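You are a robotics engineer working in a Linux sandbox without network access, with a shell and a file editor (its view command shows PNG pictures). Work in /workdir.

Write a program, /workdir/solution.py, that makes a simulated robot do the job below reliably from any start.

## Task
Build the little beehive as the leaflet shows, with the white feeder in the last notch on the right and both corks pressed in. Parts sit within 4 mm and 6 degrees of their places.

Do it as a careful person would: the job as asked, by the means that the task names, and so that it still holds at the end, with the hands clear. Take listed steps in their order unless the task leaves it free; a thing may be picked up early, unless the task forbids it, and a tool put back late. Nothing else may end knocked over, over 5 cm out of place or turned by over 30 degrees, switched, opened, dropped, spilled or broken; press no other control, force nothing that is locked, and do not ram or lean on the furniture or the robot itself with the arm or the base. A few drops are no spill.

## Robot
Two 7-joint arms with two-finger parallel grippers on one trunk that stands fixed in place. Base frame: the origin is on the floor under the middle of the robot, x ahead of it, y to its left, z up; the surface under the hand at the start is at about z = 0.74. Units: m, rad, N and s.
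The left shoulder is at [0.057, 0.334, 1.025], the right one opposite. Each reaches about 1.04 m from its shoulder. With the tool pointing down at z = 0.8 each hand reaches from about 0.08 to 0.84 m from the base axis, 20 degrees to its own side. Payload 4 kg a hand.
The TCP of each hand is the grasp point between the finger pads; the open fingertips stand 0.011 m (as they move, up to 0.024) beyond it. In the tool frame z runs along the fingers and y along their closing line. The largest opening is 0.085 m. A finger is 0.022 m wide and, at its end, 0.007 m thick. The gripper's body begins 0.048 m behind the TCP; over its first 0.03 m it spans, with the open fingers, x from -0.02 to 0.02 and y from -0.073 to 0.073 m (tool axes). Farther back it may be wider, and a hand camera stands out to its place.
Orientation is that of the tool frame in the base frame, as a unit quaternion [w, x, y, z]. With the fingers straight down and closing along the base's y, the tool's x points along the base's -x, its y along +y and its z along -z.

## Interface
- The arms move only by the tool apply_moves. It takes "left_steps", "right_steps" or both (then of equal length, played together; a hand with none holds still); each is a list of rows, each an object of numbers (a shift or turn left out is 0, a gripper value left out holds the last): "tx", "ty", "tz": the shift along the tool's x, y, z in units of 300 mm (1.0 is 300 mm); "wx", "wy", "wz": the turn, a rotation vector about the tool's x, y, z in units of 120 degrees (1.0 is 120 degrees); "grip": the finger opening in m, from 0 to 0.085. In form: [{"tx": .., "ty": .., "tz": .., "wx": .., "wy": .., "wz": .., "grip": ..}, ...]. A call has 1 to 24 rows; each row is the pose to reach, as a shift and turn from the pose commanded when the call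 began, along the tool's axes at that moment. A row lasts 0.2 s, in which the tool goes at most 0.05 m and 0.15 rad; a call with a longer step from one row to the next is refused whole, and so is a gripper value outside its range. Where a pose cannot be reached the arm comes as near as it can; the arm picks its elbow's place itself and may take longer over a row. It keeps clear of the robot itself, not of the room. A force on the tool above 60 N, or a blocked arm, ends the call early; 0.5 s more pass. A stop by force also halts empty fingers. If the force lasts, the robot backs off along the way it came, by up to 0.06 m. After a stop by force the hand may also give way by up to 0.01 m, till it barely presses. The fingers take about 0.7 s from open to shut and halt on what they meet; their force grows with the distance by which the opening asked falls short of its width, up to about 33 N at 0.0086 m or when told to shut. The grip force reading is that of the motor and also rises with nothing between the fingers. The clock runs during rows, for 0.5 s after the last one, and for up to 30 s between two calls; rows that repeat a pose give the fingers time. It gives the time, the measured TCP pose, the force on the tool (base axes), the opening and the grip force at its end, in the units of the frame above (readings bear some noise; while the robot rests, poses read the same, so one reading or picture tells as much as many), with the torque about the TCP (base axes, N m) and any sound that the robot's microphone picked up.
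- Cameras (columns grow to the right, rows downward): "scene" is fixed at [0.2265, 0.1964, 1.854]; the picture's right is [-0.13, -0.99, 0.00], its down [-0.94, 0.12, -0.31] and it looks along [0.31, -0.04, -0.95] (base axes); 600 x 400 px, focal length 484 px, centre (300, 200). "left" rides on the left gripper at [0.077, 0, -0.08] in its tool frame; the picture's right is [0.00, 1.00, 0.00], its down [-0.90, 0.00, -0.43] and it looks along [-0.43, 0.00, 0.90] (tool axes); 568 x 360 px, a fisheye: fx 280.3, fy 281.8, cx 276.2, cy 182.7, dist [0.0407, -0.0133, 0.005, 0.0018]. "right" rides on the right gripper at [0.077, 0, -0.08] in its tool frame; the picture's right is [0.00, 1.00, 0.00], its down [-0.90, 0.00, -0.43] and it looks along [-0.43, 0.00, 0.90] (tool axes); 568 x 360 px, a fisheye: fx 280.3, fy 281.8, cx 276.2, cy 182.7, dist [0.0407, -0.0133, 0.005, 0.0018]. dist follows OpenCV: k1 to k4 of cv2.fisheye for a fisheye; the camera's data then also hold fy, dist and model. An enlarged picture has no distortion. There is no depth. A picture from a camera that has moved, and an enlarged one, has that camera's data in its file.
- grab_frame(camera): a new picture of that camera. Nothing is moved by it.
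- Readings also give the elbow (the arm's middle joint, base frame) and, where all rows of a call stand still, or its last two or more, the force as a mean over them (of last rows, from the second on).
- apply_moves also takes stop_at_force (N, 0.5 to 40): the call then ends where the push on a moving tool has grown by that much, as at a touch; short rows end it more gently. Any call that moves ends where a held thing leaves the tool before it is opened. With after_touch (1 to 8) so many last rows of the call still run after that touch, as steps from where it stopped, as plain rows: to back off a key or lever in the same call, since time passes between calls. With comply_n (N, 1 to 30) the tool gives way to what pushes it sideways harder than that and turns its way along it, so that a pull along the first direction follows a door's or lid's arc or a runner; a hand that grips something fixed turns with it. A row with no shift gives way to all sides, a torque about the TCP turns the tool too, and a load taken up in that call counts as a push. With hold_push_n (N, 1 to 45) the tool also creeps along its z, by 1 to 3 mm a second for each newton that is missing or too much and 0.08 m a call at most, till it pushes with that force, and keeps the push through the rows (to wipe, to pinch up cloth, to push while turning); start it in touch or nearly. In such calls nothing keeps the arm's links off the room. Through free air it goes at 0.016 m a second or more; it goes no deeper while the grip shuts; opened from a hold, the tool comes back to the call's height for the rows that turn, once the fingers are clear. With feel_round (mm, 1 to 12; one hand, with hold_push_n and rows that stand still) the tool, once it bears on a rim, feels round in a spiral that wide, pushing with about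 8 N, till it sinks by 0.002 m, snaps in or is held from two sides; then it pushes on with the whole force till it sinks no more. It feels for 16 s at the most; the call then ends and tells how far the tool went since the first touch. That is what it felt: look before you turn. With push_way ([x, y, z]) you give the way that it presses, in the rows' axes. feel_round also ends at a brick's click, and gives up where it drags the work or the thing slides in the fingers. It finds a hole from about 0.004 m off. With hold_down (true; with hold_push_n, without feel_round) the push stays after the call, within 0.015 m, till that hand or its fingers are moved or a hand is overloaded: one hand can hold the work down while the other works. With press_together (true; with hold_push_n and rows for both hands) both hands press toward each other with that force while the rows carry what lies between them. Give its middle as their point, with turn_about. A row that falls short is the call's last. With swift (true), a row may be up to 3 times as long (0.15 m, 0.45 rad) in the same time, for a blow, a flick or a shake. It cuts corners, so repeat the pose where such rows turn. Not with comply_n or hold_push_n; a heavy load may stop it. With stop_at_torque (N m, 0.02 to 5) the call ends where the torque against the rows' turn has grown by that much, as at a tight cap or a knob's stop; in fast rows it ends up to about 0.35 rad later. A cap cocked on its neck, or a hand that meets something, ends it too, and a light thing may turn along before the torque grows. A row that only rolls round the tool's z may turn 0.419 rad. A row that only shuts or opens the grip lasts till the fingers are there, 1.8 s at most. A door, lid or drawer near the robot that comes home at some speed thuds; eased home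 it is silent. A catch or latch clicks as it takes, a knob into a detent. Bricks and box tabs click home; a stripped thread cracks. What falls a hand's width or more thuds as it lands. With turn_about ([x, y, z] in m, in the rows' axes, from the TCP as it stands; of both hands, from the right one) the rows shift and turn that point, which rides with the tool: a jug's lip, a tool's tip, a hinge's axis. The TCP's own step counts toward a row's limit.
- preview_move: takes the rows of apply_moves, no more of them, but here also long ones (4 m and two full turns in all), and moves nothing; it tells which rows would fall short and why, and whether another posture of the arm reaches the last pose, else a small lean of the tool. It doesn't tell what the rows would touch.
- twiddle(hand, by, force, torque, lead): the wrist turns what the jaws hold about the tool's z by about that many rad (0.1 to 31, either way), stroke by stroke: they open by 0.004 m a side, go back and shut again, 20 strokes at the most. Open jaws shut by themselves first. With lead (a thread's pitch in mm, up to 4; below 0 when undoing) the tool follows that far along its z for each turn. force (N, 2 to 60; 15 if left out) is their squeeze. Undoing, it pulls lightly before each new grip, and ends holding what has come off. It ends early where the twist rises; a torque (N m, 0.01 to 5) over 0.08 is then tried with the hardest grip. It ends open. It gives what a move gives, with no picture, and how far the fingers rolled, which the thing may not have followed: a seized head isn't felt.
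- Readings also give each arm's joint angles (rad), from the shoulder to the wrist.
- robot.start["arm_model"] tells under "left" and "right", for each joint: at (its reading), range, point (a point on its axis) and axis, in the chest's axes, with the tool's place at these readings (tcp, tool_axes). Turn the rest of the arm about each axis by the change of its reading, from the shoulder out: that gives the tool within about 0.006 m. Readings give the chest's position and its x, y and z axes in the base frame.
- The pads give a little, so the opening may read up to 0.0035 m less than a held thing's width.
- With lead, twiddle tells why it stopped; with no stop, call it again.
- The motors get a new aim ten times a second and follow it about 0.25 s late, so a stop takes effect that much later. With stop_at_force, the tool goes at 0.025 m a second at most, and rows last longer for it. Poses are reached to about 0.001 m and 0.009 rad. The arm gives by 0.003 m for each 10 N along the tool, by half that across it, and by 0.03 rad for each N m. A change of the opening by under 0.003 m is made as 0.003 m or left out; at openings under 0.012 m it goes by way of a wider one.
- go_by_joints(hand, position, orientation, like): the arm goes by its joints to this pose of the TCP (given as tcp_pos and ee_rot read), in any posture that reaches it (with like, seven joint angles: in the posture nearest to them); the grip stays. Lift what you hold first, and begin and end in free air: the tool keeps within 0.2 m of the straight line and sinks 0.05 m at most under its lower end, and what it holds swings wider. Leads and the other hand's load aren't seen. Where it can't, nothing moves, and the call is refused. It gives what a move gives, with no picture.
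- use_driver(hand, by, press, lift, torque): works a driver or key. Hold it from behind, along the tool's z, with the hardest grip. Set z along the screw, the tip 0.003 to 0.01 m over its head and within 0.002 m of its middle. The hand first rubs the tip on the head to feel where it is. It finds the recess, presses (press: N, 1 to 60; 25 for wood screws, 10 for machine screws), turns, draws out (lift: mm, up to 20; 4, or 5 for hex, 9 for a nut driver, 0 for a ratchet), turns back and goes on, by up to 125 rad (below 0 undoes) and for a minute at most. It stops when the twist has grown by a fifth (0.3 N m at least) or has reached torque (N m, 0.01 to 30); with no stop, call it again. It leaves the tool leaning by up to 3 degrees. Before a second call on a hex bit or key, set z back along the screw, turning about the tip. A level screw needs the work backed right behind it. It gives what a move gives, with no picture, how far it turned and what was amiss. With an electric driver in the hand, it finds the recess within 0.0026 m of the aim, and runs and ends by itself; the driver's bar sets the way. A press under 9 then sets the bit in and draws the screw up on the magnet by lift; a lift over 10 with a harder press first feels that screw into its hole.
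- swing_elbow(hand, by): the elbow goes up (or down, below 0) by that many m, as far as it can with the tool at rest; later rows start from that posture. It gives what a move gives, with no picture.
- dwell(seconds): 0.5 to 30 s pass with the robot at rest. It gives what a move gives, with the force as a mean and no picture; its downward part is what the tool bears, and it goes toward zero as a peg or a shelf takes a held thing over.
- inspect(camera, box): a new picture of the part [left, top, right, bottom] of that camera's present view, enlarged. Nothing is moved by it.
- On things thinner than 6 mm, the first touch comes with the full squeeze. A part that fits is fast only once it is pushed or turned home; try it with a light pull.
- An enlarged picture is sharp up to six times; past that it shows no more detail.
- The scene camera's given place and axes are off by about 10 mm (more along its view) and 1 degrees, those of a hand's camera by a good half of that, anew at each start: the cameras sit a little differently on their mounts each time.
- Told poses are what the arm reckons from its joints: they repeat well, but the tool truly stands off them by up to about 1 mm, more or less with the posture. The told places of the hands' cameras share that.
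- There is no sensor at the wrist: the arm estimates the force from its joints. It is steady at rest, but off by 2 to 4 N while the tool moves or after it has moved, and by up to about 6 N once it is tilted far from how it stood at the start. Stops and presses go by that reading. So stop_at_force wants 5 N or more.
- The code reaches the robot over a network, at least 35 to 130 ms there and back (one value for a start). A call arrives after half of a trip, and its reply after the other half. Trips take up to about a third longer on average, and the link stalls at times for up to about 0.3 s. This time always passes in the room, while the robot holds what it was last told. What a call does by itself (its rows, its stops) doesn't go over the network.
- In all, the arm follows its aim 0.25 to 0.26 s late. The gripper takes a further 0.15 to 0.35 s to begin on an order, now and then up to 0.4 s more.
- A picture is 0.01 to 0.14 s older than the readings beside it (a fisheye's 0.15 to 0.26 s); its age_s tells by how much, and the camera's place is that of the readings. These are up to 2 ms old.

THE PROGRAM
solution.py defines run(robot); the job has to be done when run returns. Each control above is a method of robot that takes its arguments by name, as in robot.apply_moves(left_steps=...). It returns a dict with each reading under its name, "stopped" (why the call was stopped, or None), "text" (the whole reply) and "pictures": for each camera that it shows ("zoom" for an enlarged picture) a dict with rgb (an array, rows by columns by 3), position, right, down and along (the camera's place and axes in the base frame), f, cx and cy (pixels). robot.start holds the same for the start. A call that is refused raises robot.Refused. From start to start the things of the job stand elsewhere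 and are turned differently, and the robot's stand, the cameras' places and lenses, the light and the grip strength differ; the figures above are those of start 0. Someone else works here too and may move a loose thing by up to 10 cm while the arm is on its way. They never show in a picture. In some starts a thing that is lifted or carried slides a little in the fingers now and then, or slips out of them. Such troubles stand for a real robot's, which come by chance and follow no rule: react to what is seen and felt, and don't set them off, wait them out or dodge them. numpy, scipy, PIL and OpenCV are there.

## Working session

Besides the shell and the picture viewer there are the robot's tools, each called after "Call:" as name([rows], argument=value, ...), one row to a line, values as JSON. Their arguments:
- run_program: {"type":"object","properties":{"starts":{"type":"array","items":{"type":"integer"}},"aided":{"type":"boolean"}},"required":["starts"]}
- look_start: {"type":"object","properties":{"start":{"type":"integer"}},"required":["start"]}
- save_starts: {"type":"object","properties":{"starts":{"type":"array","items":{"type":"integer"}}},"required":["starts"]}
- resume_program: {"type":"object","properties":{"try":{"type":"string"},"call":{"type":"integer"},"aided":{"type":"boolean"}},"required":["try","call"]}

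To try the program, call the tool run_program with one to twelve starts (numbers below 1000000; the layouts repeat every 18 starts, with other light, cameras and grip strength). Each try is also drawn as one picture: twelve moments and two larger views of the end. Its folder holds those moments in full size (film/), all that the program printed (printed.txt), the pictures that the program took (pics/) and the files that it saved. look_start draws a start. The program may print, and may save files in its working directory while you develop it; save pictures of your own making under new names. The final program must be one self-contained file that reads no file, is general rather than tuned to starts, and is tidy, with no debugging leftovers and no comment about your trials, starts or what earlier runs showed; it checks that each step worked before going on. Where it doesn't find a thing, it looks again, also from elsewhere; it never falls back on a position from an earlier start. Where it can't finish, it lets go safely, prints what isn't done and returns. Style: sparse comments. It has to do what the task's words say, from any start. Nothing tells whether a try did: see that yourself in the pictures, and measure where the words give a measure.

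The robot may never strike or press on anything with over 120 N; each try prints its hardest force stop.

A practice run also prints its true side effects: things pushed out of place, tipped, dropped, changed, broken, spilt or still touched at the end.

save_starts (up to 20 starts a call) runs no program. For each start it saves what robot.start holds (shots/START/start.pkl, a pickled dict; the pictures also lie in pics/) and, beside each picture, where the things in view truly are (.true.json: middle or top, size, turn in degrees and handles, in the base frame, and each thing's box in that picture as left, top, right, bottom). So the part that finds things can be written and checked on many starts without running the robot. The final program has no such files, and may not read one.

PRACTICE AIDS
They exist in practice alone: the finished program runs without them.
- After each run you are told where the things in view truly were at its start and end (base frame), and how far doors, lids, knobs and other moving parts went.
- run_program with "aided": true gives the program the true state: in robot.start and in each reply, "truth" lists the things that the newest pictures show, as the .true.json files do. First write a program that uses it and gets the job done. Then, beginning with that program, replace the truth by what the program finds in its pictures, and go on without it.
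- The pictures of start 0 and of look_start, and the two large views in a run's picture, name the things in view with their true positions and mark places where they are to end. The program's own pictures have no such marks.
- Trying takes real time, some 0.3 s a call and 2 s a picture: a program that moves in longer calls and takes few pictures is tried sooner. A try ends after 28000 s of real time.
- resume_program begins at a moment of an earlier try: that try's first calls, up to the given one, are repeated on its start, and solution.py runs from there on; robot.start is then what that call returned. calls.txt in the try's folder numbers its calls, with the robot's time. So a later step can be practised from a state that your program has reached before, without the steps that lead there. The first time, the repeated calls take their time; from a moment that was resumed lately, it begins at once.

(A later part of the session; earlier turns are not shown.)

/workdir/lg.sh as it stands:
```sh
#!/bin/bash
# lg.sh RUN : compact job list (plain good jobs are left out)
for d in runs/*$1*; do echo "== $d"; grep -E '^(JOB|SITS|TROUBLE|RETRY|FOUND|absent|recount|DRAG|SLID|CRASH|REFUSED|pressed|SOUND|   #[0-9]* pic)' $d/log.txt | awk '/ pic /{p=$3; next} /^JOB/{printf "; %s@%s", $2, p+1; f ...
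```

Call:
run_program(starts=[216,217,219,220,222,224,225,227,228,230])

```text
start 216: the program ran to its end; ended at 1242 s after 703 calls; force stops 0; side effects: none; picture: runs/024_start216/film.png
truly, at the start (base frame, m): hive floor middle [0.605, 0.081, 0.753], turned -179.0 degrees; floor screen middle [0.426, 0.102, 0.748], turned -97.0 degrees; corner post middle [0.571, 0.518, 0.807], turned -38.0 degrees; corner post middle [0.378, 0.358, 0.807], turned -165.0 degrees; corner post middle [0.735, 0.544, 0.807], turned 83.0 degrees; corner post middle [0.482, 0.496, 0.807], turned -48.0 degrees; hive front middle [0.454, 0.357, 0.796], turned -95.0 degrees; hive back middle [0.607, 0.345, 0.796], turned -95.0 degrees; hive side middle [0.507, 0.353, 0.796], turned -95.0 degrees; hive side middle [0.557, 0.349, 0.796], turned -95.0 degrees; entrance gate middle [0.656, -0.062, 0.749], turned 88.0 degrees; comb frame middle [0.461, -0.131, 0.804], turned -90.0 degrees; comb frame middle [0.461, -0.171, 0.804], turned -90.0 degrees; comb frame middle [0.461, -0.211, 0.804], turned -90.0 degrees; comb frame middle [0.461, -0.251, 0.804], turned -90.0 degrees; comb frame middle [0.46, -0.291, 0.804], turned -90.0 degrees
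truly, at the end (base frame, m): hive floor middle [0.606, 0.081, 0.753], turned -179.0 degrees; floor screen middle [0.606, 0.063, 0.768], turned -180.0 degrees; corner post middle [0.51, -0.006, 0.819], turned 1.0 degrees; corner post middle [0.702, 0.132, 0.819], turned -179.0 degrees; corner post middle [0.704, -0.004, 0.819], turned 91.0 degrees; corner post middle [0.508, 0.13, 0.819], turned -89.0 degrees; hive front middle [0.606, 0.137, 0.816], turned -179.0 degrees; hive back middle [0.607, -0.008, 0.816], turned -180.0 degrees; hive side middle [0.706, 0.063, 0.816], turned -89.0 degrees; hive side middle [0.506, 0.061, 0.816], turned -89.0 degrees; entrance gate middle [0.606, 0.149, 0.8], turned -179.0 degrees; comb frame middle [0.677, 0.064, 0.834], turned -179.0 degrees; comb frame middle [0.649, 0.063, 0.834], turned 1.0 degrees; comb frame middle [0.621, 0.063, 0.834], turned -179.0 degrees; comb frame middle [0.593, 0.063, 0.834], turned -179.0 degrees; comb frame middle [0.565, 0.063, 0.834], turned 1.0 degrees
The hive is built.

start 217: the program ran to its end; ended at 1333 s after 794 calls; force stops 0; side effects: none; picture: runs/024_start217/film.png
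truly, at the start (base frame, m): hive floor middle [0.552, 0.1, 0.753], turned -90.0 degrees; floor screen middle [0.384, 0.123, 0.748], turned -79.0 degrees; corner post middle [0.584, 0.543, 0.807], turned -177.0 degrees; corner post middle [0.469, 0.27, 0.807], turned -31.0 degrees; corner post middle [0.556, 0.477, 0.755], turned -74.0 degrees; corner post middle [0.439, 0.601, 0.755], turned 91.0 degrees; hive front middle [0.364, 0.377, 0.796], turned -92.0 degrees; hive back middle [0.517, 0.369, 0.796], turned -91.0 degrees; hive side middle [0.417, 0.375, 0.796], turned -92.0 degrees; hive side middle [0.467, 0.373, 0.796], turned -92.0 degrees; entrance gate middle [0.727, 0.162, 0.743], turned 175.0 degrees; comb frame middle [0.41, -0.092, 0.804], turned -85.0 degrees; comb frame middle [0.414, -0.132, 0.804], turned -85.0 degrees; comb frame middle [0.417, -0.172, 0.804], turned -85.0 degrees; comb frame middle [0.42, -0.211, 0.804], turned -85.0 degrees; comb frame middle [0.424, -0.251, 0.804], turned -85.0 degrees
truly, at the end (base frame, m): hive floor middle [0.552, 0.1, 0.753], turned -90.0 degrees; floor screen middle [0.57, 0.1, 0.768], turned -90.0 degrees; corner post middle [0.639, 0.197, 0.819], turned -180.0 degrees; corner post middle [0.502, 0.197, 0.819], turned -90.0 degrees; corner post middle [0.502, 0.003, 0.819], turned -1.0 degrees; corner post middle [0.638, 0.003, 0.819], turned 90.0 degrees; hive front middle [0.497, 0.101, 0.816], turned -90.0 degrees; hive back middle [0.642, 0.1, 0.816], turned -90.0 degrees; hive side middle [0.571, 0.2, 0.816], turned 180.0 degrees; hive side middle [0.571, 0.0, 0.816], turned 180.0 degrees; entrance gate middle [0.484, 0.101, 0.8], turned -90.0 degrees; comb frame middle [0.571, 0.17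, 0.834], turned -90.0 degrees; comb frame middle [0.571, 0.143, 0.834], turned -90.0 degrees; comb frame middle [0.571, 0.114, 0.834], turned -90.0 degrees; comb frame middle [0.571, 0.086, 0.834], turned -90.0 degrees; comb frame middle [0.571, 0.059, 0.834], turned -90.0 degrees
The hive is built.

start 219: the program ran to its end; ended at 1407 s after 813 calls; force stops 0; side effects: none; picture: runs/024_start219/film.png
truly, at the start (base frame, m): hive floor middle [0.558, -0.031, 0.753], turned -88.0 degrees; floor screen middle [0.379, 0.011, 0.748], turned -97.0 degrees; corner post middle [0.697, 0.438, 0.807], turned 93.0 degrees; corner post middle [0.542, 0.452, 0.807], turned 42.0 degrees; corner post middle [0.511, 0.396, 0.807], turned 88.0 degrees; corner post middle [0.449, 0.155, 0.807], turned -15.0 degrees; hive front middle [0.393, 0.287, 0.796], turned -96.0 degrees; hive back middle [0.546, 0.271, 0.796], turned -96.0 degrees; hive side middle [0.446, 0.282, 0.796], turned -96.0 degrees; hive side middle [0.496, 0.277, 0.796], turned -96.0 degrees; entrance gate middle [0.344, 0.25, 0.743], turned -1.0 degrees; comb frame middle [0.397, -0.233, 0.804], turned -86.0 degrees; comb frame middle [0.4, -0.272, 0.804], turned -86.0 degrees; comb frame middle [0.403, -0.312, 0.804], turned -86.0 degrees; comb frame middle [0.406, -0.352, 0.804], turned -86.0 degrees; comb frame middle [0.409, -0.392, 0.804], turned -86.0 degrees
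truly, at the end (base frame, m): hive floor middle [0.558, -0.031, 0.753], turned -88.0 degrees; floor screen middle [0.576, -0.03, 0.768], turned -88.0 degrees; corner post middle [0.511, -0.129, 0.819], turned 2.0 degrees; corner post middle [0.505, 0.065, 0.819], turned -88.0 degrees; corner post middle [0.641, 0.069, 0.819], turned -178.0 degrees; corner post middle [0.647, -0.125, 0.819], turned 91.0 degrees; hive front middle [0.502, -0.032, 0.816], turned -88.0 degrees; hive back middle [0.647, -0.028, 0.816], turned -88.0 degrees; hive side middle [0.579, -0.13, 0.816], turned -178.0 degrees; hive side middle [0.574, 0.07, 0.816], turned -178.0 degrees; entrance gate middle [0.49, -0.033, 0.8], turned -88.0 degrees; comb frame middle [0.574, 0.04, 0.834], turned -88.0 degrees; comb frame middle [0.575, 0.012, 0.834], turned -88.0 degrees; comb frame middle [0.576, -0.016, 0.834], turned -89.0 degrees; comb frame middle [0.578, -0.072, 0.834], turned -89.0 degrees; hive roof middle [0.577, -0.029, 0.89], turned -88.0 degrees
The hive is built.

start 220: the program ran to its end; ended at 1354 s after 788 calls; force stops 0; side effects: none; picture: runs/024_start220/film.png
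truly, at the start (base frame, m): hive floor middle [0.669, 0.018, 0.753], turned -85.0 degrees; floor screen middle [0.471, 0.056, 0.748], turned -179.0 degrees; corner post middle [0.903, 0.347, 0.755], turned 39.0 degrees; corner post middle [0.532, 0.458, 0.807], turned -168.0 degrees; corner post middle [0.596, 0.203, 0.807], turned 106.0 degrees; corner post middle [0.676, 0.575, 0.807], turned 15.0 degrees; hive front middle [0.451, 0.349, 0.796], turned -91.0 degrees; hive back middle [0.605, 0.347, 0.796], turned -91.0 degrees; hive side middle [0.505, 0.349, 0.796], turned -91.0 degrees; hive side middle [0.555, 0.348, 0.796], turned -91.0 degrees; entrance gate middle [0.413, 0.191, 0.743], turned 49.0 degrees; comb frame middle [0.446, -0.128, 0.804], turned -88.0 degrees; comb frame middle [0.448, -0.168, 0.804], turned -88.0 degrees; comb frame middle [0.449, -0.208, 0.804], turned -88.0 degrees; comb frame middle [0.45, -0.248, 0.804], turned -88.0 degrees; comb frame middle [0.451, -0.288, 0.804], turned -88.0 degrees
truly, at the end (base frame, m): hive floor middle [0.67, 0.018, 0.753], turned -85.0 degrees; floor screen middle [0.688, 0.019, 0.768], turned -85.0 degrees; corner post middle [0.764, -0.072, 0.819], turned 95.0 degrees; corner post middle [0.612, 0.11, 0.819], turned -85.0 degrees; corner post middle [0.747, 0.122, 0.819], turned -175.0 degrees; corner post middle [0.628, -0.083, 0.819], turned 5.0 degrees; hive front middle [0.613, 0.013, 0.816], turned -85.0 degrees; hive back middle [0.758, 0.025, 0.816], turned -85.0 degrees; hive side middle [0.696, -0.081, 0.816], turned -175.0 degrees; hive side middle [0.679, 0.119, 0.816], turned -175.0 degrees; entrance gate middle [0.601, 0.012, 0.8], turned -85.0 degrees; comb frame middle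 [0.682, 0.089, 0.834], turned -85.0 degrees; comb frame middle [0.684, 0.061, 0.834], turned -85.0 degrees; comb frame middle [0.687, 0.034, 0.834], turned -85.0 degrees; comb frame middle [0.688, 0.006, 0.834], turned -85.0 degrees; comb frame middle [0.69, -0.023, 0.834], turned -85.0 degrees
The hive is built.

start 222: the program ran to its end; ended at 1373 s after 790 calls; force stops 0; side effects: none; picture: runs/024_start222/film.png
truly, at the start (base frame, m): hive floor middle [0.493, 0.011, 0.753], turned -91.0 degrees; floor screen middle [0.315, -0.016, 0.748], turned -92.0 degrees; corner post middle [0.552, 0.319, 0.77], turned -75.0 degrees; corner post middle [0.431, 0.423, 0.807], turned 91.0 degrees; corner post middle [0.53, 0.466, 0.807], turned -49.0 degrees; corner post middle [0.652, -0.04, 0.807], turned -120.0 degrees; hive front middle [0.317, 0.303, 0.796], turned -101.0 degrees; hive back middle [0.467, 0.273, 0.796], turned -101.0 degrees; hive side middle [0.369, 0.293, 0.796], turned -101.0 degrees; hive side middle [0.418, 0.283, 0.796], turned -101.0 degrees; entrance gate middle [0.536, 0.269, 0.743], turned -133.0 degrees; comb frame middle [0.362, -0.223, 0.804], turned -92.0 degrees; comb frame middle [0.361, -0.263, 0.804], turned -92.0 degrees; comb frame middle [0.359, -0.303, 0.804], turned -92.0 degrees; comb frame middle [0.357, -0.343, 0.804], turned -92.0 degrees; comb frame middle [0.356, -0.383, 0.804], turned -92.0 degrees
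truly, at the end (base frame, m): hive floor middle [0.493, 0.011, 0.753], turned -91.0 degrees; floor screen middle [0.51, 0.01, 0.768], turned -91.0 degrees; corner post middle [0.577, -0.088, 0.819], turned 89.0 degrees; corner post middle [0.441, -0.085, 0.819], turned -3.0 degrees; corner post middle [0.581, 0.106, 0.819], turned 179.0 degrees; corner post middle [0.445, 0.108, 0.819], turned -90.0 degrees; hive front middle [0.437, 0.012, 0.816], turned -91.0 degrees; hive back middle [0.582, 0.009, 0.816], turned -91.0 degrees; hive side middle [0.514, 0.11, 0.816], turned 179.0 degrees; hive side middle [0.51, -0.09, 0.816], turned 179.0 degrees; entrance gate middle [0.425, 0.012, 0.8], turned -91.0 degrees; comb frame middle [0.513, 0.08, 0.834], turned -92.0 degrees; comb frame middle [0.512, 0.052, 0.834], turned -91.0 degrees; comb frame middle [0.511, 0.024, 0.834], turned -91.0 degrees; hive roof middle [0.512, 0.01, 0.89], turned -91.0 degrees; feed hole cork middle [0.48, 0.081, 0.899], turned 47.0 degrees
The hive is built.

start 224: the program ran to its end; ended at 1293 s after 763 calls; force stops 0; side effects: none; picture: runs/024_start224/film.png
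truly, at the start (base frame, m): hive floor middle [0.552, 0.0, 0.753], turned -90.0 degrees; floor screen middle [0.368, -0.034, 0.748], turned -67.0 degrees; corner post middle [0.695, 0.305, 0.807], turned -1.0 degrees; corner post middle [0.441, 0.159, 0.807], turned 94.0 degrees; corner post middle [0.496, 0.454, 0.807], turned 42.0 degrees; corner post middle [0.697, 0.444, 0.807], turned 63.0 degrees; hive front middle [0.377, 0.259, 0.796], turned -88.0 degrees; hive back middle [0.53, 0.265, 0.796], turned -88.0 degrees; hive side middle [0.43, 0.261, 0.796], turned -88.0 degrees; hive side middle [0.48, 0.263, 0.796], turned -88.0 degrees; entrance gate middle [0.408, 0.415, 0.743], turned 120.0 degrees; comb frame middle [0.408, -0.218, 0.804], turned -86.0 degrees; comb frame middle [0.411, -0.258, 0.804], turned -86.0 degrees; comb frame middle [0.414, -0.298, 0.804], turned -86.0 degrees; comb frame middle [0.417, -0.338, 0.804], turned -86.0 degrees; comb frame middle [0.42, -0.378, 0.804], turned -86.0 degrees
truly, at the end (base frame, m): hive floor middle [0.552, 0.0, 0.753], turned -90.0 degrees; floor screen middle [0.57, 0.0, 0.768], turned -90.0 degrees; corner post middle [0.502, 0.097, 0.819], turned -90.0 degrees; corner post middle [0.638, -0.099, 0.82], turned 90.0 degrees; corner post middle [0.502, -0.1, 0.82], turned 0.0 degrees; corner post middle [0.638, 0.097, 0.819], turned 180.0 degrees; hive front middle [0.497, 0.001, 0.816], turned -90.0 degrees; hive back middle [0.641, 0.0, 0.816], turned -90.0 degrees; hive side middle [0.57, -0.102, 0.816], turned -180.0 degrees; hive side middle [0.571, 0.1, 0.816], turned 180.0 degrees; entrance gate middle [0.484, 0.001, 0.8], turned -90.0 degrees; comb frame middle [0.571, 0.075, 0.835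], turned -90.0 degrees; comb frame middle [0.57, 0.042, 0.834], turned -90.0 degrees; comb frame middle [0.57, 0.015, 0.834], turned -90.0 degrees; comb frame middle [0.57, -0.041, 0.834], turned -90.0 degrees; comb frame middle [0.571, -0.014, 0.834], turned -90.0 degrees
Stopped: no way was found to take the roof. Not done: 1 x roof, 2 x cork, pressing the corks.

start 225: the program ran to its end; ended at 1219 s after 735 calls; force stops 0; side effects: none; picture: runs/024_start225/film.png
truly, at the start (base frame, m): hive floor middle [0.498, 0.079, 0.753], turned -91.0 degrees; floor screen middle [0.322, 0.126, 0.748], turned -108.0 degrees; corner post middle [0.477, 0.519, 0.807], turned 112.0 degrees; corner post middle [0.645, 0.264, 0.807], turned 89.0 degrees; corner post middle [0.365, 0.496, 0.807], turned -89.0 degrees; corner post middle [0.672, 0.399, 0.807], turned -140.0 degrees; hive front middle [0.345, 0.374, 0.796], turned -91.0 degrees; hive back middle [0.498, 0.371, 0.796], turned -91.0 degrees; hive side middle [0.398, 0.373, 0.796], turned -91.0 degrees; hive side middle [0.448, 0.372, 0.796], turned -91.0 degrees; entrance gate middle [0.669, 0.104, 0.743], turned -40.0 degrees; comb frame middle [0.357, -0.131, 0.804], turned -89.0 degrees; comb frame middle [0.358, -0.171, 0.804], turned -89.0 degrees; comb frame middle [0.359, -0.211, 0.804], turned -89.0 degrees; comb frame middle [0.359, -0.251, 0.804], turned -89.0 degrees; comb frame middle [0.36, -0.291, 0.804], turned -89.0 degrees
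truly, at the end (base frame, m): hive floor middle [0.499, 0.079, 0.753], turned -91.0 degrees; floor screen middle [0.516, 0.078, 0.768], turned -91.0 degrees; corner post middle [0.447, -0.017, 0.819], turned -1.0 degrees; corner post middle [0.583, -0.019, 0.819], turned 89.0 degrees; corner post middle [0.45, 0.177, 0.819], turned -90.0 degrees; corner post middle [0.587, 0.175, 0.819], turned 179.0 degrees; hive front middle [0.443, 0.081, 0.816], turned -91.0 degrees; hive back middle [0.588, 0.078, 0.816], turned -91.0 degrees; hive side middle [0.519, 0.179, 0.816], turned 179.0 degrees; hive side middle [0.516, -0.021, 0.816], turned 179.0 degrees; entrance gate middle [0.431, 0.08, 0.8], turned -91.0 degrees; comb frame middle [0.519, 0.149, 0.834], turned -91.0 degrees; comb frame middle [0.518, 0.121, 0.834], turned -91.0 degrees; comb frame middle [0.517, 0.093, 0.834], turned -91.0 degrees; comb frame middle [0.516, 0.066, 0.834], turned -91.0 degrees; comb frame middle [0.516, 0.037, 0.834], turned -91.0 degrees
The hive is built.

start 227: the program ran to its end; ended at 1349 s after 776 calls; force stops 0; side effects: none; picture: runs/024_start227/film.png
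truly, at the start (base frame, m): hive floor middle [0.523, 0.077, 0.753], turned -98.0 degrees; floor screen middle [0.311, 0.123, 0.748], turned -84.0 degrees; corner post middle [0.651, 0.464, 0.807], turned 134.0 degrees; corner post middle [0.417, 0.522, 0.807], turned -72.0 degrees; corner post middle [0.5, 0.56, 0.807], turned 152.0 degrees; corner post middle [0.432, 0.284, 0.807], turned -27.0 degrees; hive front middle [0.321, 0.405, 0.796], turned -87.0 degrees; hive back middle [0.474, 0.413, 0.796], turned -87.0 degrees; hive side middle [0.374, 0.408, 0.796], turned -87.0 degrees; hive side middle [0.424, 0.41, 0.796], turned -87.0 degrees; entrance gate middle [0.759, 0.19, 0.743], turned 148.0 degrees; comb frame middle [0.373, -0.15, 0.804], turned -88.0 degrees; comb frame middle [0.374, -0.19, 0.804], turned -88.0 degrees; comb frame middle [0.375, -0.23, 0.804], turned -88.0 degrees; comb frame middle [0.376, -0.27, 0.804], turned -88.0 degrees; comb frame middle [0.378, -0.31, 0.804], turned -88.0 degrees
truly, at the end (base frame, m): hive floor middle [0.523, 0.077, 0.753], turned -98.0 degrees; floor screen middle [0.541, 0.075, 0.768], turned -98.0 degrees; corner post middle [0.595, -0.031, 0.819], turned 82.0 degrees; corner post middle [0.487, 0.18, 0.819], turned -98.0 degrees; corner post middle [0.622, 0.161, 0.819], turned 172.0 degrees; corner post middle [0.46, -0.012, 0.819], turned -8.0 degrees; hive front middle [0.467, 0.085, 0.816], turned -98.0 degrees; hive back middle [0.611, 0.065, 0.816], turned -98.0 degrees; hive side middle [0.555, 0.173, 0.816], turned 172.0 degrees; hive side middle [0.528, -0.024, 0.816], turned 172.0 degrees; entrance gate middle [0.455, 0.087, 0.8], turned -98.0 degrees; comb frame middle [0.551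, 0.144, 0.834], turned -98.0 degrees; comb frame middle [0.547, 0.117, 0.834], turned -98.0 degrees; comb frame middle [0.543, 0.089, 0.834], turned -98.0 degrees; hive roof middle [0.541, 0.075, 0.89], turned -98.0 degrees; feed hole cork middle [0.565, 0.001, 0.899], turned 46.0 degrees
The hive is built.

start 228: the program ran to its end; ended at 1333 s after 787 calls; force stops 0; side effects: none; picture: runs/024_start228/film.png
truly, at the start (base frame, m): hive floor middle [0.513, -0.075, 0.753], turned -96.0 degrees; floor screen middle [0.313, 0.039, 0.748], turned -97.0 degrees; corner post middle [0.617, 0.459, 0.807], turned 109.0 degrees; corner post middle [0.653, 0.277, 0.807], turned 39.0 degrees; corner post middle [0.392, 0.325, 0.807], turned 52.0 degrees; corner post middle [0.487, 0.362, 0.807], turned -78.0 degrees; hive front middle [0.325, 0.217, 0.796], turned -94.0 degrees; hive back middle [0.478, 0.207, 0.796], turned -94.0 degrees; hive side middle [0.378, 0.214, 0.796], turned -94.0 degrees; hive side middle [0.428, 0.21, 0.796], turned -94.0 degrees; entrance gate middle [0.52, 0.182, 0.763], turned 73.0 degrees; comb frame middle [0.361, -0.294, 0.804], turned -86.0 degrees; comb frame middle [0.364, -0.334, 0.804], turned -86.0 degrees; comb frame middle [0.367, -0.374, 0.804], turned -86.0 degrees; comb frame middle [0.369, -0.414, 0.804], turned -86.0 degrees; comb frame middle [0.372, -0.453, 0.804], turned -86.0 degrees
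truly, at the end (base frame, m): hive floor middle [0.513, -0.075, 0.753], turned -96.0 degrees; floor screen middle [0.531, -0.076, 0.768], turned -96.0 degrees; corner post middle [0.609, 0.013, 0.819], turned 174.0 degrees; corner post middle [0.454, -0.166, 0.819], turned -6.0 degrees; corner post middle [0.589, -0.18, 0.819], turned 85.0 degrees; corner post middle [0.473, 0.027, 0.819], turned -96.0 degrees; hive front middle [0.458, -0.068, 0.816], turned -96.0 degrees; hive back middle [0.602, -0.083, 0.816], turned -96.0 degrees; hive side middle [0.521, -0.176, 0.816], turned 174.0 degrees; hive side middle [0.542, 0.023, 0.816], turned 174.0 degrees; entrance gate middle [0.445, -0.067, 0.8], turned -96.0 degrees; comb frame middle [0.53, -0.09, 0.834], turned -96.0 degrees; comb frame middle [0.527, -0.118, 0.834], turned -96.0 degrees; comb frame middle [0.532, -0.062, 0.834], turned -96.0 degrees; comb frame middle [0.535, -0.034, 0.834], turned -96.0 degrees; comb frame middle [0.538, -0.006, 0.834], turned -96.0 degrees
The hive is built.

start 230: the program ran to its end; ended at 1268 s after 768 calls; force stops 0; side effects: none; picture: runs/024_start230/film.png
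truly, at the start (base frame, m): hive floor middle [0.547, 0.11, 0.753], turned 16.0 degrees; floor screen middle [0.33, 0.147, 0.748], turned 4.0 degrees; corner post middle [0.52, 0.577, 0.807], turned -124.0 degrees; corner post middle [0.495, 0.303, 0.803], turned 177.0 degrees; corner post middle [0.676, 0.445, 0.807], turned 134.0 degrees; corner post middle [0.642, 0.377, 0.807], turned -79.0 degrees; hive front middle [0.312, 0.388, 0.796], turned -91.0 degrees; hive back middle [0.461, 0.386, 0.796], turned -91.0 degrees; hive side middle [0.365, 0.387, 0.796], turned -91.0 degrees; hive side middle [0.415, 0.387, 0.796], turned -91.0 degrees; entrance gate middle [0.66, 0.57, 0.743], turned 20.0 degrees; comb frame middle [0.362, -0.082, 0.804], turned -91.0 degrees; comb frame middle [0.361, -0.122, 0.804], turned -91.0 degrees; comb frame middle [0.36, -0.162, 0.804], turned -91.0 degrees; comb frame middle [0.36, -0.202, 0.804], turned -91.0 degrees; comb frame middle [0.359, -0.242, 0.804], turned -91.0 degrees
truly, at the end (base frame, m): hive floor middle [0.547, 0.11, 0.753], turned 16.0 degrees; floor screen middle [0.543, 0.128, 0.768], turned 16.0 degrees; corner post middle [0.616, 0.22, 0.819], turned -164.0 degrees; corner post middle [0.468, 0.035, 0.819], turned 16.0 degrees; corner post middle [0.654, 0.089, 0.819], turned 106.0 degrees; corner post middle [0.43, 0.166, 0.819], turned -74.0 degrees; hive front middle [0.562, 0.057, 0.816], turned 16.0 degrees; hive back middle [0.522, 0.196, 0.816], turned -164.0 degrees; hive side middle [0.446, 0.1, 0.816], turned -74.0 degrees; hive side middle [0.638, 0.155, 0.816], turned -74.0 degrees; entrance gate middle [0.566, 0.045, 0.8], turned 16.0 degrees; comb frame middle [0.474, 0.108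, 0.834], turned 16.0 degrees; comb frame middle [0.501, 0.116, 0.834], turned 16.0 degrees; comb frame middle [0.528, 0.124, 0.834], turned 16.0 degrees; hive roof middle [0.542, 0.127, 0.89], turned 17.0 degrees; feed hole cork middle [0.485, 0.076, 0.899], turned 50.0 degrees
The hive is built.
```

```bash
cd /workdir; timeout 60 ./lg.sh 024_ | sed "s/|SOUND 'thud[^|]*/|thud /g; s/|recount \[\] */|rc /g; s/|REFUSED \[[^]]*\]/|REF/g"; grep -h "^audit" runs/024_*/log.txt | cut -c1-120
```

```text
== runs/024_start216
 |FOUND  []; gate@22>table slid(-2,4,-1°); screen@29; post@36; post@43 slid(-0,5,-0°); post@51; post@58 slid(0,4,-0°); side@65; side@77; back@93; front@105 slid(0,16,-0°); gate@120>front; frame@133; frame@143 slid(-0,5,-0°); frame@152; frame@160; frame@168; feeder@179; roof@187 slid(-1,4,-0°) slid(1,-4,0°); cork@198>roof slid(-1,3,0°); cork@205>roof pressed(True,True) pressed(True,True)
== runs/024_start217
 |FOUND  []; gate@22>strip; screen@34; post@42; post@52; post@59; post@67>table; post@74; side@83; side@95; back@110; front@125; gate@140>front |REF; frame@153; frame@164; frame@172; frame@183; frame@194; feeder@203; roof@214 sits(2.3,q0.9); cork@224>roof; cork@232>roof RETRY(8) slid(2,1,0°) pressed(True,True) pressed(True,True)
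== runs/024_start219
 |FOUND  []; screen@22 |TROUBLE the screen is not where it was |rc ; screen@29; post@39; post@49; post@56; post@66; side@73; side@88; back@100; front@112 |rc |DRAG [-0.02  -0.035  0.   ] |rc ; gate@132>rack; gate@143>front; gate@144>front; frame@154; frame@163; frame@173; frame@182; frame@190; feeder@201; roof@212; cork@222>roof; cork@232>roof pressed(True,True) pressed(True,True)
== runs/024_start220
 |FOUND  frame 0.64 []; screen@22; post@33; post@40; post@47; post@54>table; post@61; side@69; side@84; back@97; front@109; gate@121>rack; gate@130>front; frame@141; frame@150; frame@158; frame@167; frame@178; feeder@189; roof@197; cork@210>roof; cork@217>roof |TROUBLE the cork is not where it was |rc ; cork@224>roof pressed(True,True) pressed(True,True)
== runs/024_start222
 |FOUND  []; cork@22>table; screen@28 slid(-2,8,-0°) slid(1,13,0°) slid(1,3,0°) slid(1,7,0°) slid(1,10,0°) slid(0,23,0°); post@40; post@47; post@57; post@67>strip; post@75; side@82; side@94; back@106; front@118; gate@130>strip; gate@139>front |REF; frame@149; frame@160; frame@168; frame@176; frame@184; feeder@194; roof@206; cork@219>roof; cork@226>roof pressed(True,True) pressed(True,True)
== runs/024_start224
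 |FOUND  []; cork@22>table; screen@28; post@35; post@42; post@52; post@62 sits(6.1,q0.71); post@72; side@79; side@91; back@103; front@115; gate@130>rack; gate@139>front; gate@141>front sits(2.9,q0.71); frame@152; frame@160; frame@168; frame@176; frame@185; feeder@194; roof@203 slid(-6,1,-5°) RETRY(16) slid(9,0,-6°) RETRY(16) slid(-2,-1,-4°) |TROUBLE the roof slipped out |absent ['cork'] |rc |rc 
== runs/024_start225
 |FOUND  feeder 0.63 []; gate@22>strip; screen@31; post@40 slid(0,4,0°); post@49; post@59; post@66; side@73; side@88; back@100; front@112; gate@127>front sits(3.1,q0.7); frame@140; frame@148; frame@156; frame@167; frame@178; feeder@189; roof@200; cork@213>roof; cork@221>roof pressed(True,True) pressed(True,True)
== runs/024_start227
 |FOUND  []; screen@22 slid(-1,6,-0°); post@29; post@38; post@45; post@52; side@59; side@71 slid(-1,6,-0°); back@84 slid(1,3,-0°) slid(-1,-3,-0°); front@99; gate@114>table; gate@121>rack; gate@130>front; frame@141 slid(-0,7,-0°); frame@149; frame@159; frame@170; frame@181; feeder@192; roof@201 slid(-1,2,-4°) slid(7,2,-4°) RETRY(17) slid(20,3,-0°); cork@223>roof sits(0.8,q0.59); cork@231>roof pressed(True,True) pressed(True,True)
== runs/024_start228
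 |FOUND  frame 0.62 feeder 0.65 gate 0.62 []; gate@22>table; screen@29; post@36 |absent ['gate'] |rc ; post@42; post@50; post@58; post@65 |TROUBLE a part slipped out |absent ['gate'] |rc ; post@71; side@78; side@90; back@102; front@114 slid(0,7,-0°); gate@126>rack; gate@135>front |REF; frame@145 slid(0,6,0°); frame@153; frame@161; frame@172 |absent ['feeder'] |rc ; frame@177; frame@185; feeder@195 slid(-0,7,-0°); roof@203; cork@213>roof sits(5.7,q0.78); cork@220>roof pressed(True,True) pressed(True,True)
== runs/024_start230
 |FOUND  frame 0.65 frame 0.66 frame 0.64 frame 0.64 feeder 0.56 back 0.65 []; screen@22; post@32; post@41; post@51; post@59; side@67; side@79; back@92; front@107; gate@119>strip RETRY(22) slid(-1,0,-0°) RETRY(22) slid(-0,-0,0°) RETRY(22) slid(0,0,0°) RETRY(22) slid(-0,0,0°) RETRY(22) slid(-0,-0,-0°); gate@151>front; frame@161; frame@169; frame@180; frame@191; frame@199; feeder@207; roof@215; cork@229>roof; cork@238>roof pressed(True,True) pressed(True,True)
audit post 0.43830502840337676 0.8264588238377325 (0.0014362291842324976, 0.006658671740043225)
audit post 0.45711091735827625 0.8199391757779432 (0.0012541409635977137, 0.005745448137176192)
```

View /workdir/runs/024_start224/film.png

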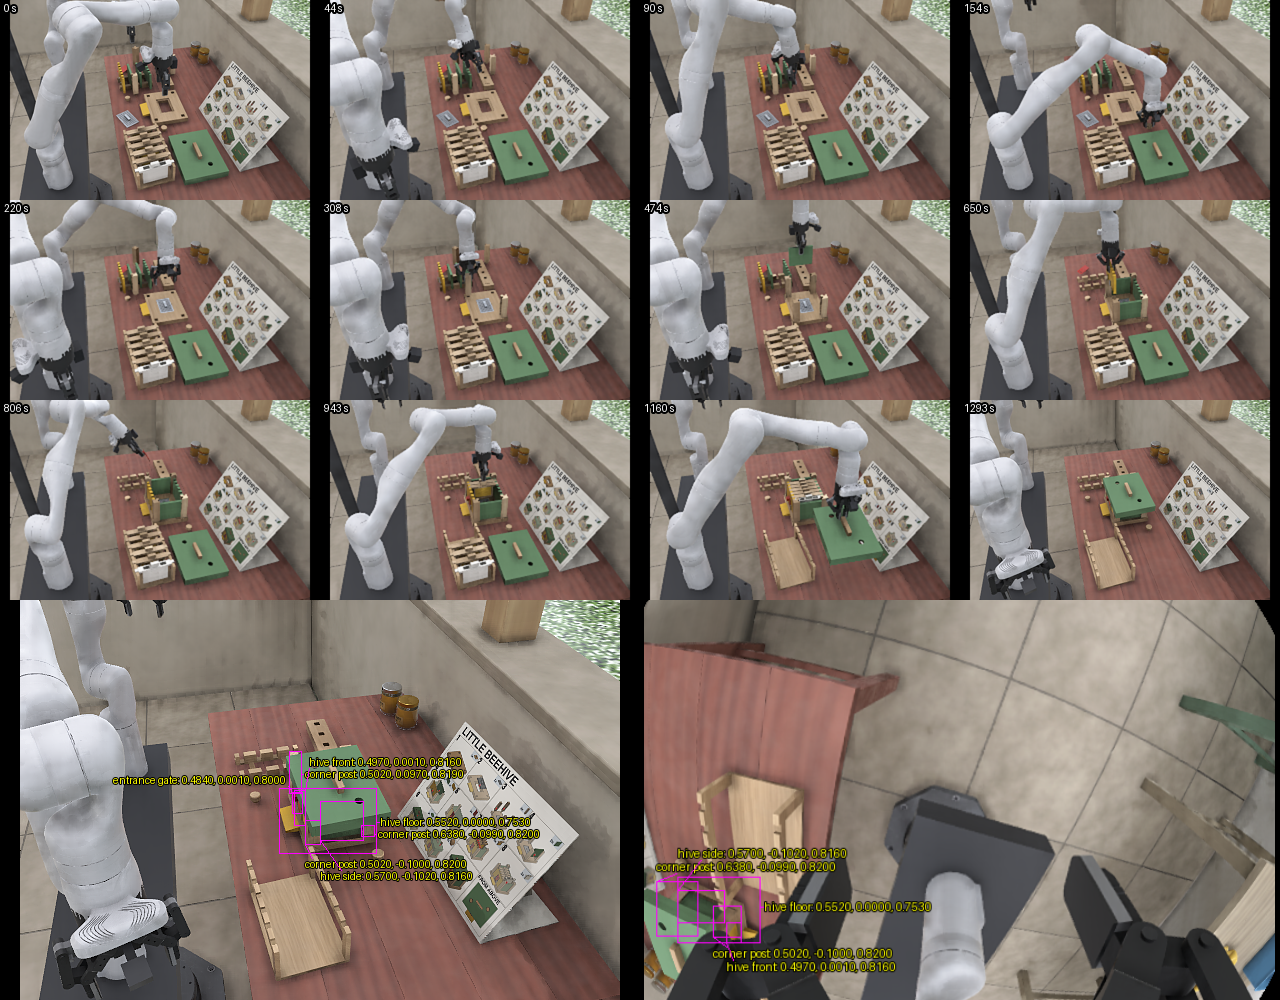

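```bash
cd /workdir && awk '/^JOB roof/{f=1} f' runs/024_start224/log.txt | grep -v " jgo " | cut -c1-140 | sed 's/stop_at_f=//; s/stopped in row//' | head -64
```

```text
JOB roof [ 0.624 -0.345  0.767] to floor right 1.2 0.016 [0. 0.]
   #674 pic 203
hive 0.7204327576151243 [-0.1 -0.7 -0.1] [-0.3  0.1  0.1]
   #676 1145s/1873 r move [ 624.2 -345.5  891.7] F [ 1.3  0.5 -0.4] o 0.0852
   #677 pic 204
spot roof 0.89 [-0.5  1.2 -0.9] [-0.1 -0.3  0.1]
   #678 1147s/1876 r grip 0.040 [ 624.1 -345.3  891.2] F [ 1.3  0.1 -0.5] o 0.0404
   #679 1150s/1880 r move 7.0 [ 622.6 -343.9  839.4] F [ 1.2  0.8 -0.9] o 0.0404
   #680 pic 205
spot roof 0.49 [-4.2 -8.8  0.4] [-0.   0.1 -1.9]
   #681 1151s/1883 r move 7.0 [ 618.8 -352.2  834.4] F [-0.3  0.3 -0.7] o 0.0404
   #682 1153s/1884 r move 7.0 [ 618.6 -352.6  811.6] F [ 1.2  0.6 -0.2] o 0.0404
   #683 1155s/1885 r move 7.0 [ 618.9 -353.   799.9] F [0.9 1.2 0.2] o 0.0404
   #684 1156s/1886 r grip 0.000 [ 618.9 -352.9  800.1] F [1.2 1.4 0.3] o 0.016
   #685 1158s/1889 r move 12 [ 618.7 -352.6  844.2] F [ 0.   0.1 -4.3] o 0.016
   #686 1160s/1892 r move [ 619.3 -352.6 1003.9] F [ 0.8 -0.1 -5.3] o 0.016
   #688 1163s/1896 r move [570.1   0.9 978.9] F [ 0.6 -1.  -1.8] o 0.016
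   #689 pic 206
SLID roof [-5.7  0.6  0.6] [-0.2 -4.8  0. ]
   held 0.56 [-0.8 10.8 -0.4] [ 4.8  0.2 -0. ] off [-0.8 11.4 55.3] [5.  0.2 0. ]
   #690 1165s/1900 r move 7.0 [570.9  -4.4 978. ] F [ 0.8  0.4 -2.8] o 0.016
   #691 pic 207
   held 0.5 [0.7 0.1 2.4] [ 0.  -0.2 -0. ] off [ 1.1  0.7 56. ] [-0.2 -0.4 -0.1]
   #692 1167s/1904 r move 7.0 [570.5  -5.  954.7] F [ 1.3 -0.8 -3.4] o 0.016
   #693 pic 208
   held 0.49 [-0.2  0.  -0. ] [0.  0.1 0. ] off [-0.   0.4 32.7] [ 0.1  0.2 -0.1]
   #694 1169s/1907 r move 7.0 [570.4  -5.9 948.6] F [ 0.4  0.  -3.9] o 0.016
   #695 pic 209
   held 0.51 [-0. -0. -0.] [0. 0. 0.] off [-0.2 -0.5 26.5] [ 0.1  0.2 -0.1]
   #696 1170s/1910 r move 7.0 [570.5  -5.7 949.1] F [ 0.2 -0.9 -4.2] o 0.016
   #697 pic 210
   held 0.51 [0. 0. 0.] [-0.  0.  0.] off [ 0.5 -0.6 27. ] [-0.2 -0.3 -0.1]
   #698 1171s/1914 r move 7.0 [570.6  -5.6 948.9] F [ 0.2 -0.8 -4.2] o 0.016
   #699 pic 211
   held 0.52 [ 0. -0. -0.] [-0.  -0.1 -0. ] off [ 0.4 -0.5 26.8] [-0.2 -0.2 -0.1]
   #700 1172s/1916 r move 7.0 [570.6  -5.5 949. ] F [ 0.2 -0.9 -4.2] o 0.016
   #701 pic 212
   held 0.52 [-0.2  0.  -0.1] [0.  0.1 0. ] off [ 0.4 -0.4 26.8] [-0.2 -0.2 -0.1]
   #702 1175s/1922 r move 7.0 [570.7  -5.2 941.2] F [ 0.3 -1.3  1.5] o 0.016
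   #703 pic 213
   held 0.53 [ 0.1  0.1 -0.4] [ 0.  -0.1 -0. ] off [ 0.2  1.1 18.8] [ 0.9  0.1 -0.1]
   #704 1177s/1928 r move 7.0 [571.2  -5.5 938.2] F [-0.3  0.6 -3.4] o 0.016 STOP  3 (right hand): the force on the 
RETRY roof 0.015638880274252198
   #705 1179s/1931 r move 15 [570.6  -4.3 979. ] F [ 0.8 -0.2 -3.8] o 0.016
   #706 pic 214
SLID roof [ 8.7 -0.4  0.3] [-0.  -6.1 -0.2]
   held 0.53 [-0.  -2.4 -1.1] [6.1 0.2 0.2] off [-0.  -1.6 55.4] [5.8 0.3 0.2]
   #707 1182s/1936 r move 7.0 [569.6   3.9 958.1] F [ 0.  -0.2 -4. ] o 0.016
   #708 pic 215
   held 0.53 [-0.   0.1  0.5] [0.  0.  0.1] off [-0.6  0.2 34.9] [-0.2 -0.1  0.1]
   #709 1183s/1940 r move 7.0 [570.5   4.1 950.7] F [ 0.7  0.3 -2.8] o 0.016
   #710 pic 216
   held 0.52 [-0.2  0.   0.4] [-0.  -0.1 -0. ] off [ 0.   0.5 27.9] [-0.2 -0.1  0.1]
   #711 1184s/1943 r move 7.0 [570.5   3.1 950.2] F [ 0.9  0.6 -2.7] o 0.016
   #712 pic 217
   held 0.52 [0.2 0.  0. ] [ 0. -0.  0.] off [ 0.2 -0.5 27.4] [-0.2 -0.1  0.1]
   #713 1186s/1946 r move 7.0 [570.5   3.2 950.1] F [ 0.8  0.6 -2.6] o 0.016
   #714 pic 218
   held 0.52 [-0.  -0.  -0.1] [-0.  0.  0.] off [ 0.2 -0.4 27.2] [-0.2 -0.1  0.1]
   #715 1187s/1949 r move 7.0 [570.    3.3 950.3] F [ 0.7  0.1 -3.5] o 0.016
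   #716 pic 219
   held 0.49 [-0.3 -0.1 -0.4] [-0.   0.1  0. ] off [-1.   0.1 27. ] [0.2 0.4 0.1]
   #717 1190s/1955 r move 7.0 [570.8   3.8 941.8] F [-0.3 -1.5  1.7] o 0.016
   #718 pic 220
```

```bash
cd /workdir && for d in runs/02[24]_*; do echo -n "${d:5} "; awk '/^JOB/{f=($2=="roof")} f&&/^JOB/{printf "%s %s %s ", $(NF-4), $(NF-1),$NF} f&&/^hive/{printf "%s ", $0} f&&/held/&&!n++{printf "%s", $0}' $d/log.txt | sed 's/ off.*//; s/  */ /g'; echo; done
```

```text
022_start0 
022_start10 right [15. 15.] hive 0.7309941775656889 [ 0.4 -0.8 -0.7] [-0.3 0. 0.1] held 0.83 [-0.3 -0.3 -2.5] [-0.4 -0. -0.2]
022_start14 
022_start15 right [0. 0.] hive 0.6989697188112621 [-0.2 -0.5 -0.8] [-0.1 -0. 0.1] held 0.66 [ 0.4 0.4 -0.6] [-0.1 -0.1 -0.1]
022_start16 right [15. 15.] hive 0.6869848278655578 [ 0.9 0.5 -0.2] [ 0.3 -0.1 -0.2] held 0.85 [-0.5 0.1 -3.3] [-0.4 0.3 -0.1]
022_start17 right [15. 15.] hive 0.7242665419167741 [-0.1 -0.8 -0.5] [-0. 0. 0.1] held 0.83 [ 0.3 -0.1 0. ] [-0.1 0.1 -0.1]
022_start2 right [0. 0.] hive 0.7227525793640608 [-0. -0.3 -0.9] [-0.1 0. 0. ] held 0.82 [-0.4 0. 0.1] [-0.2 0. -0.2]
022_start5 right [0. 0.] hive 0.6733919334979832 [-0.2 -0.9 -0.1] [-0.3 0. 0.1] held 0.79 [-0.5 0.3 -0. ] [ 0.1 0. -0.2]
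022_start7 right [15. 15.] hive 0.7594359443901717 [ 0.6 -0.7 0.5] [-0.2 -0. 0.1] held 0.79 [-0.9 0.6 -2.3] [ 0.2 0.3 -0.2]
022_start8 right [0. 0.] hive 0.7311229370826223 [-0. -0.8 -0.8] [-0.2 -0. -0. ] held 0.77 [-0.2 0.4 -0.3] [-0.1 0. -0.2]
024_start216 right [15. 15.] hive 0.7147041127246933 [-0.3 -0.9 -0.7] [ 0. 0.3 -0.4] held 0.77 [-0.3 0.6 -3.9] [ 0.2 0.1 -0.2]
024_start217 right [15. 15.] hive 0.6757642518610079 [ 0. -2.1 -0.1] [-0.5 -0. -0.2] held 0.79 [0.6 0.6 0.2] [ 0.1 -0.1 -0.2]
024_start219 right [0. 0.] hive 0.7307809040804892 [-0.3 -0.9 -0.2] [-0.3 0.1 0.2] held 0.73 [ 0.8 -0.2 0.1] [ 0. -0.2 -0.3]
024_start220 right [30. 30.] hive 0.7055450016335756 [ 1.1 -0.5 -0.8] [-0.2 -0. -0. ] held 0.89 [-0.5 -0.7 -0.4] [0.1 0.1 0.2]
024_start222 right [0. 0.] hive 0.7234214389537776 [-0.2 -0.7 0.2] [-0.4 -0. 0.1] held 0.8 [ 0.2 -0.1 -1.7] [-0. 0.2 -0.1]
024_start224 right [0. 0.] hive 0.7204327576151243 [-0.1 -0.7 -0.1] [-0.3 0.1 0.1] held 0.56 [-0.8 10.8 -0.4] [ 4.8 0.2 -0. ]
024_start225 right [0. 0.] hive 0.7135839830400952 [ 0.3 -0.8 -0.9] [-0.1 0.1 0. ] held 0.77 [ 0.1 -0.3 -1.8] [-0.1 -0.2 -0.2]
024_start227 right [0. 0.] hive 0.6806212558232931 [ 0.4 -0.3 -0.1] [-0.2 0.1 0.1] held 0.56 [-0. 5.3 -2.3] [ 3.8 -0.5 0. ]
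024_start228 right [0. 0.] hive 0.6958745395873556 [-0.3 -0.4 -1. ] [-0.3 0.1 -0.1] held 0.79 [-0.3 0.1 0.2] [-0.1 -0.1 -0.2]
024_start230 right [15. 15.] hive 0.6881453119892735 [-0.1 -1.2 -0.2] [ 0. -0.2 -0.5] held 0.7 [-0.3 -0.3 0.6] [-0. 0.1 -0.2]
```

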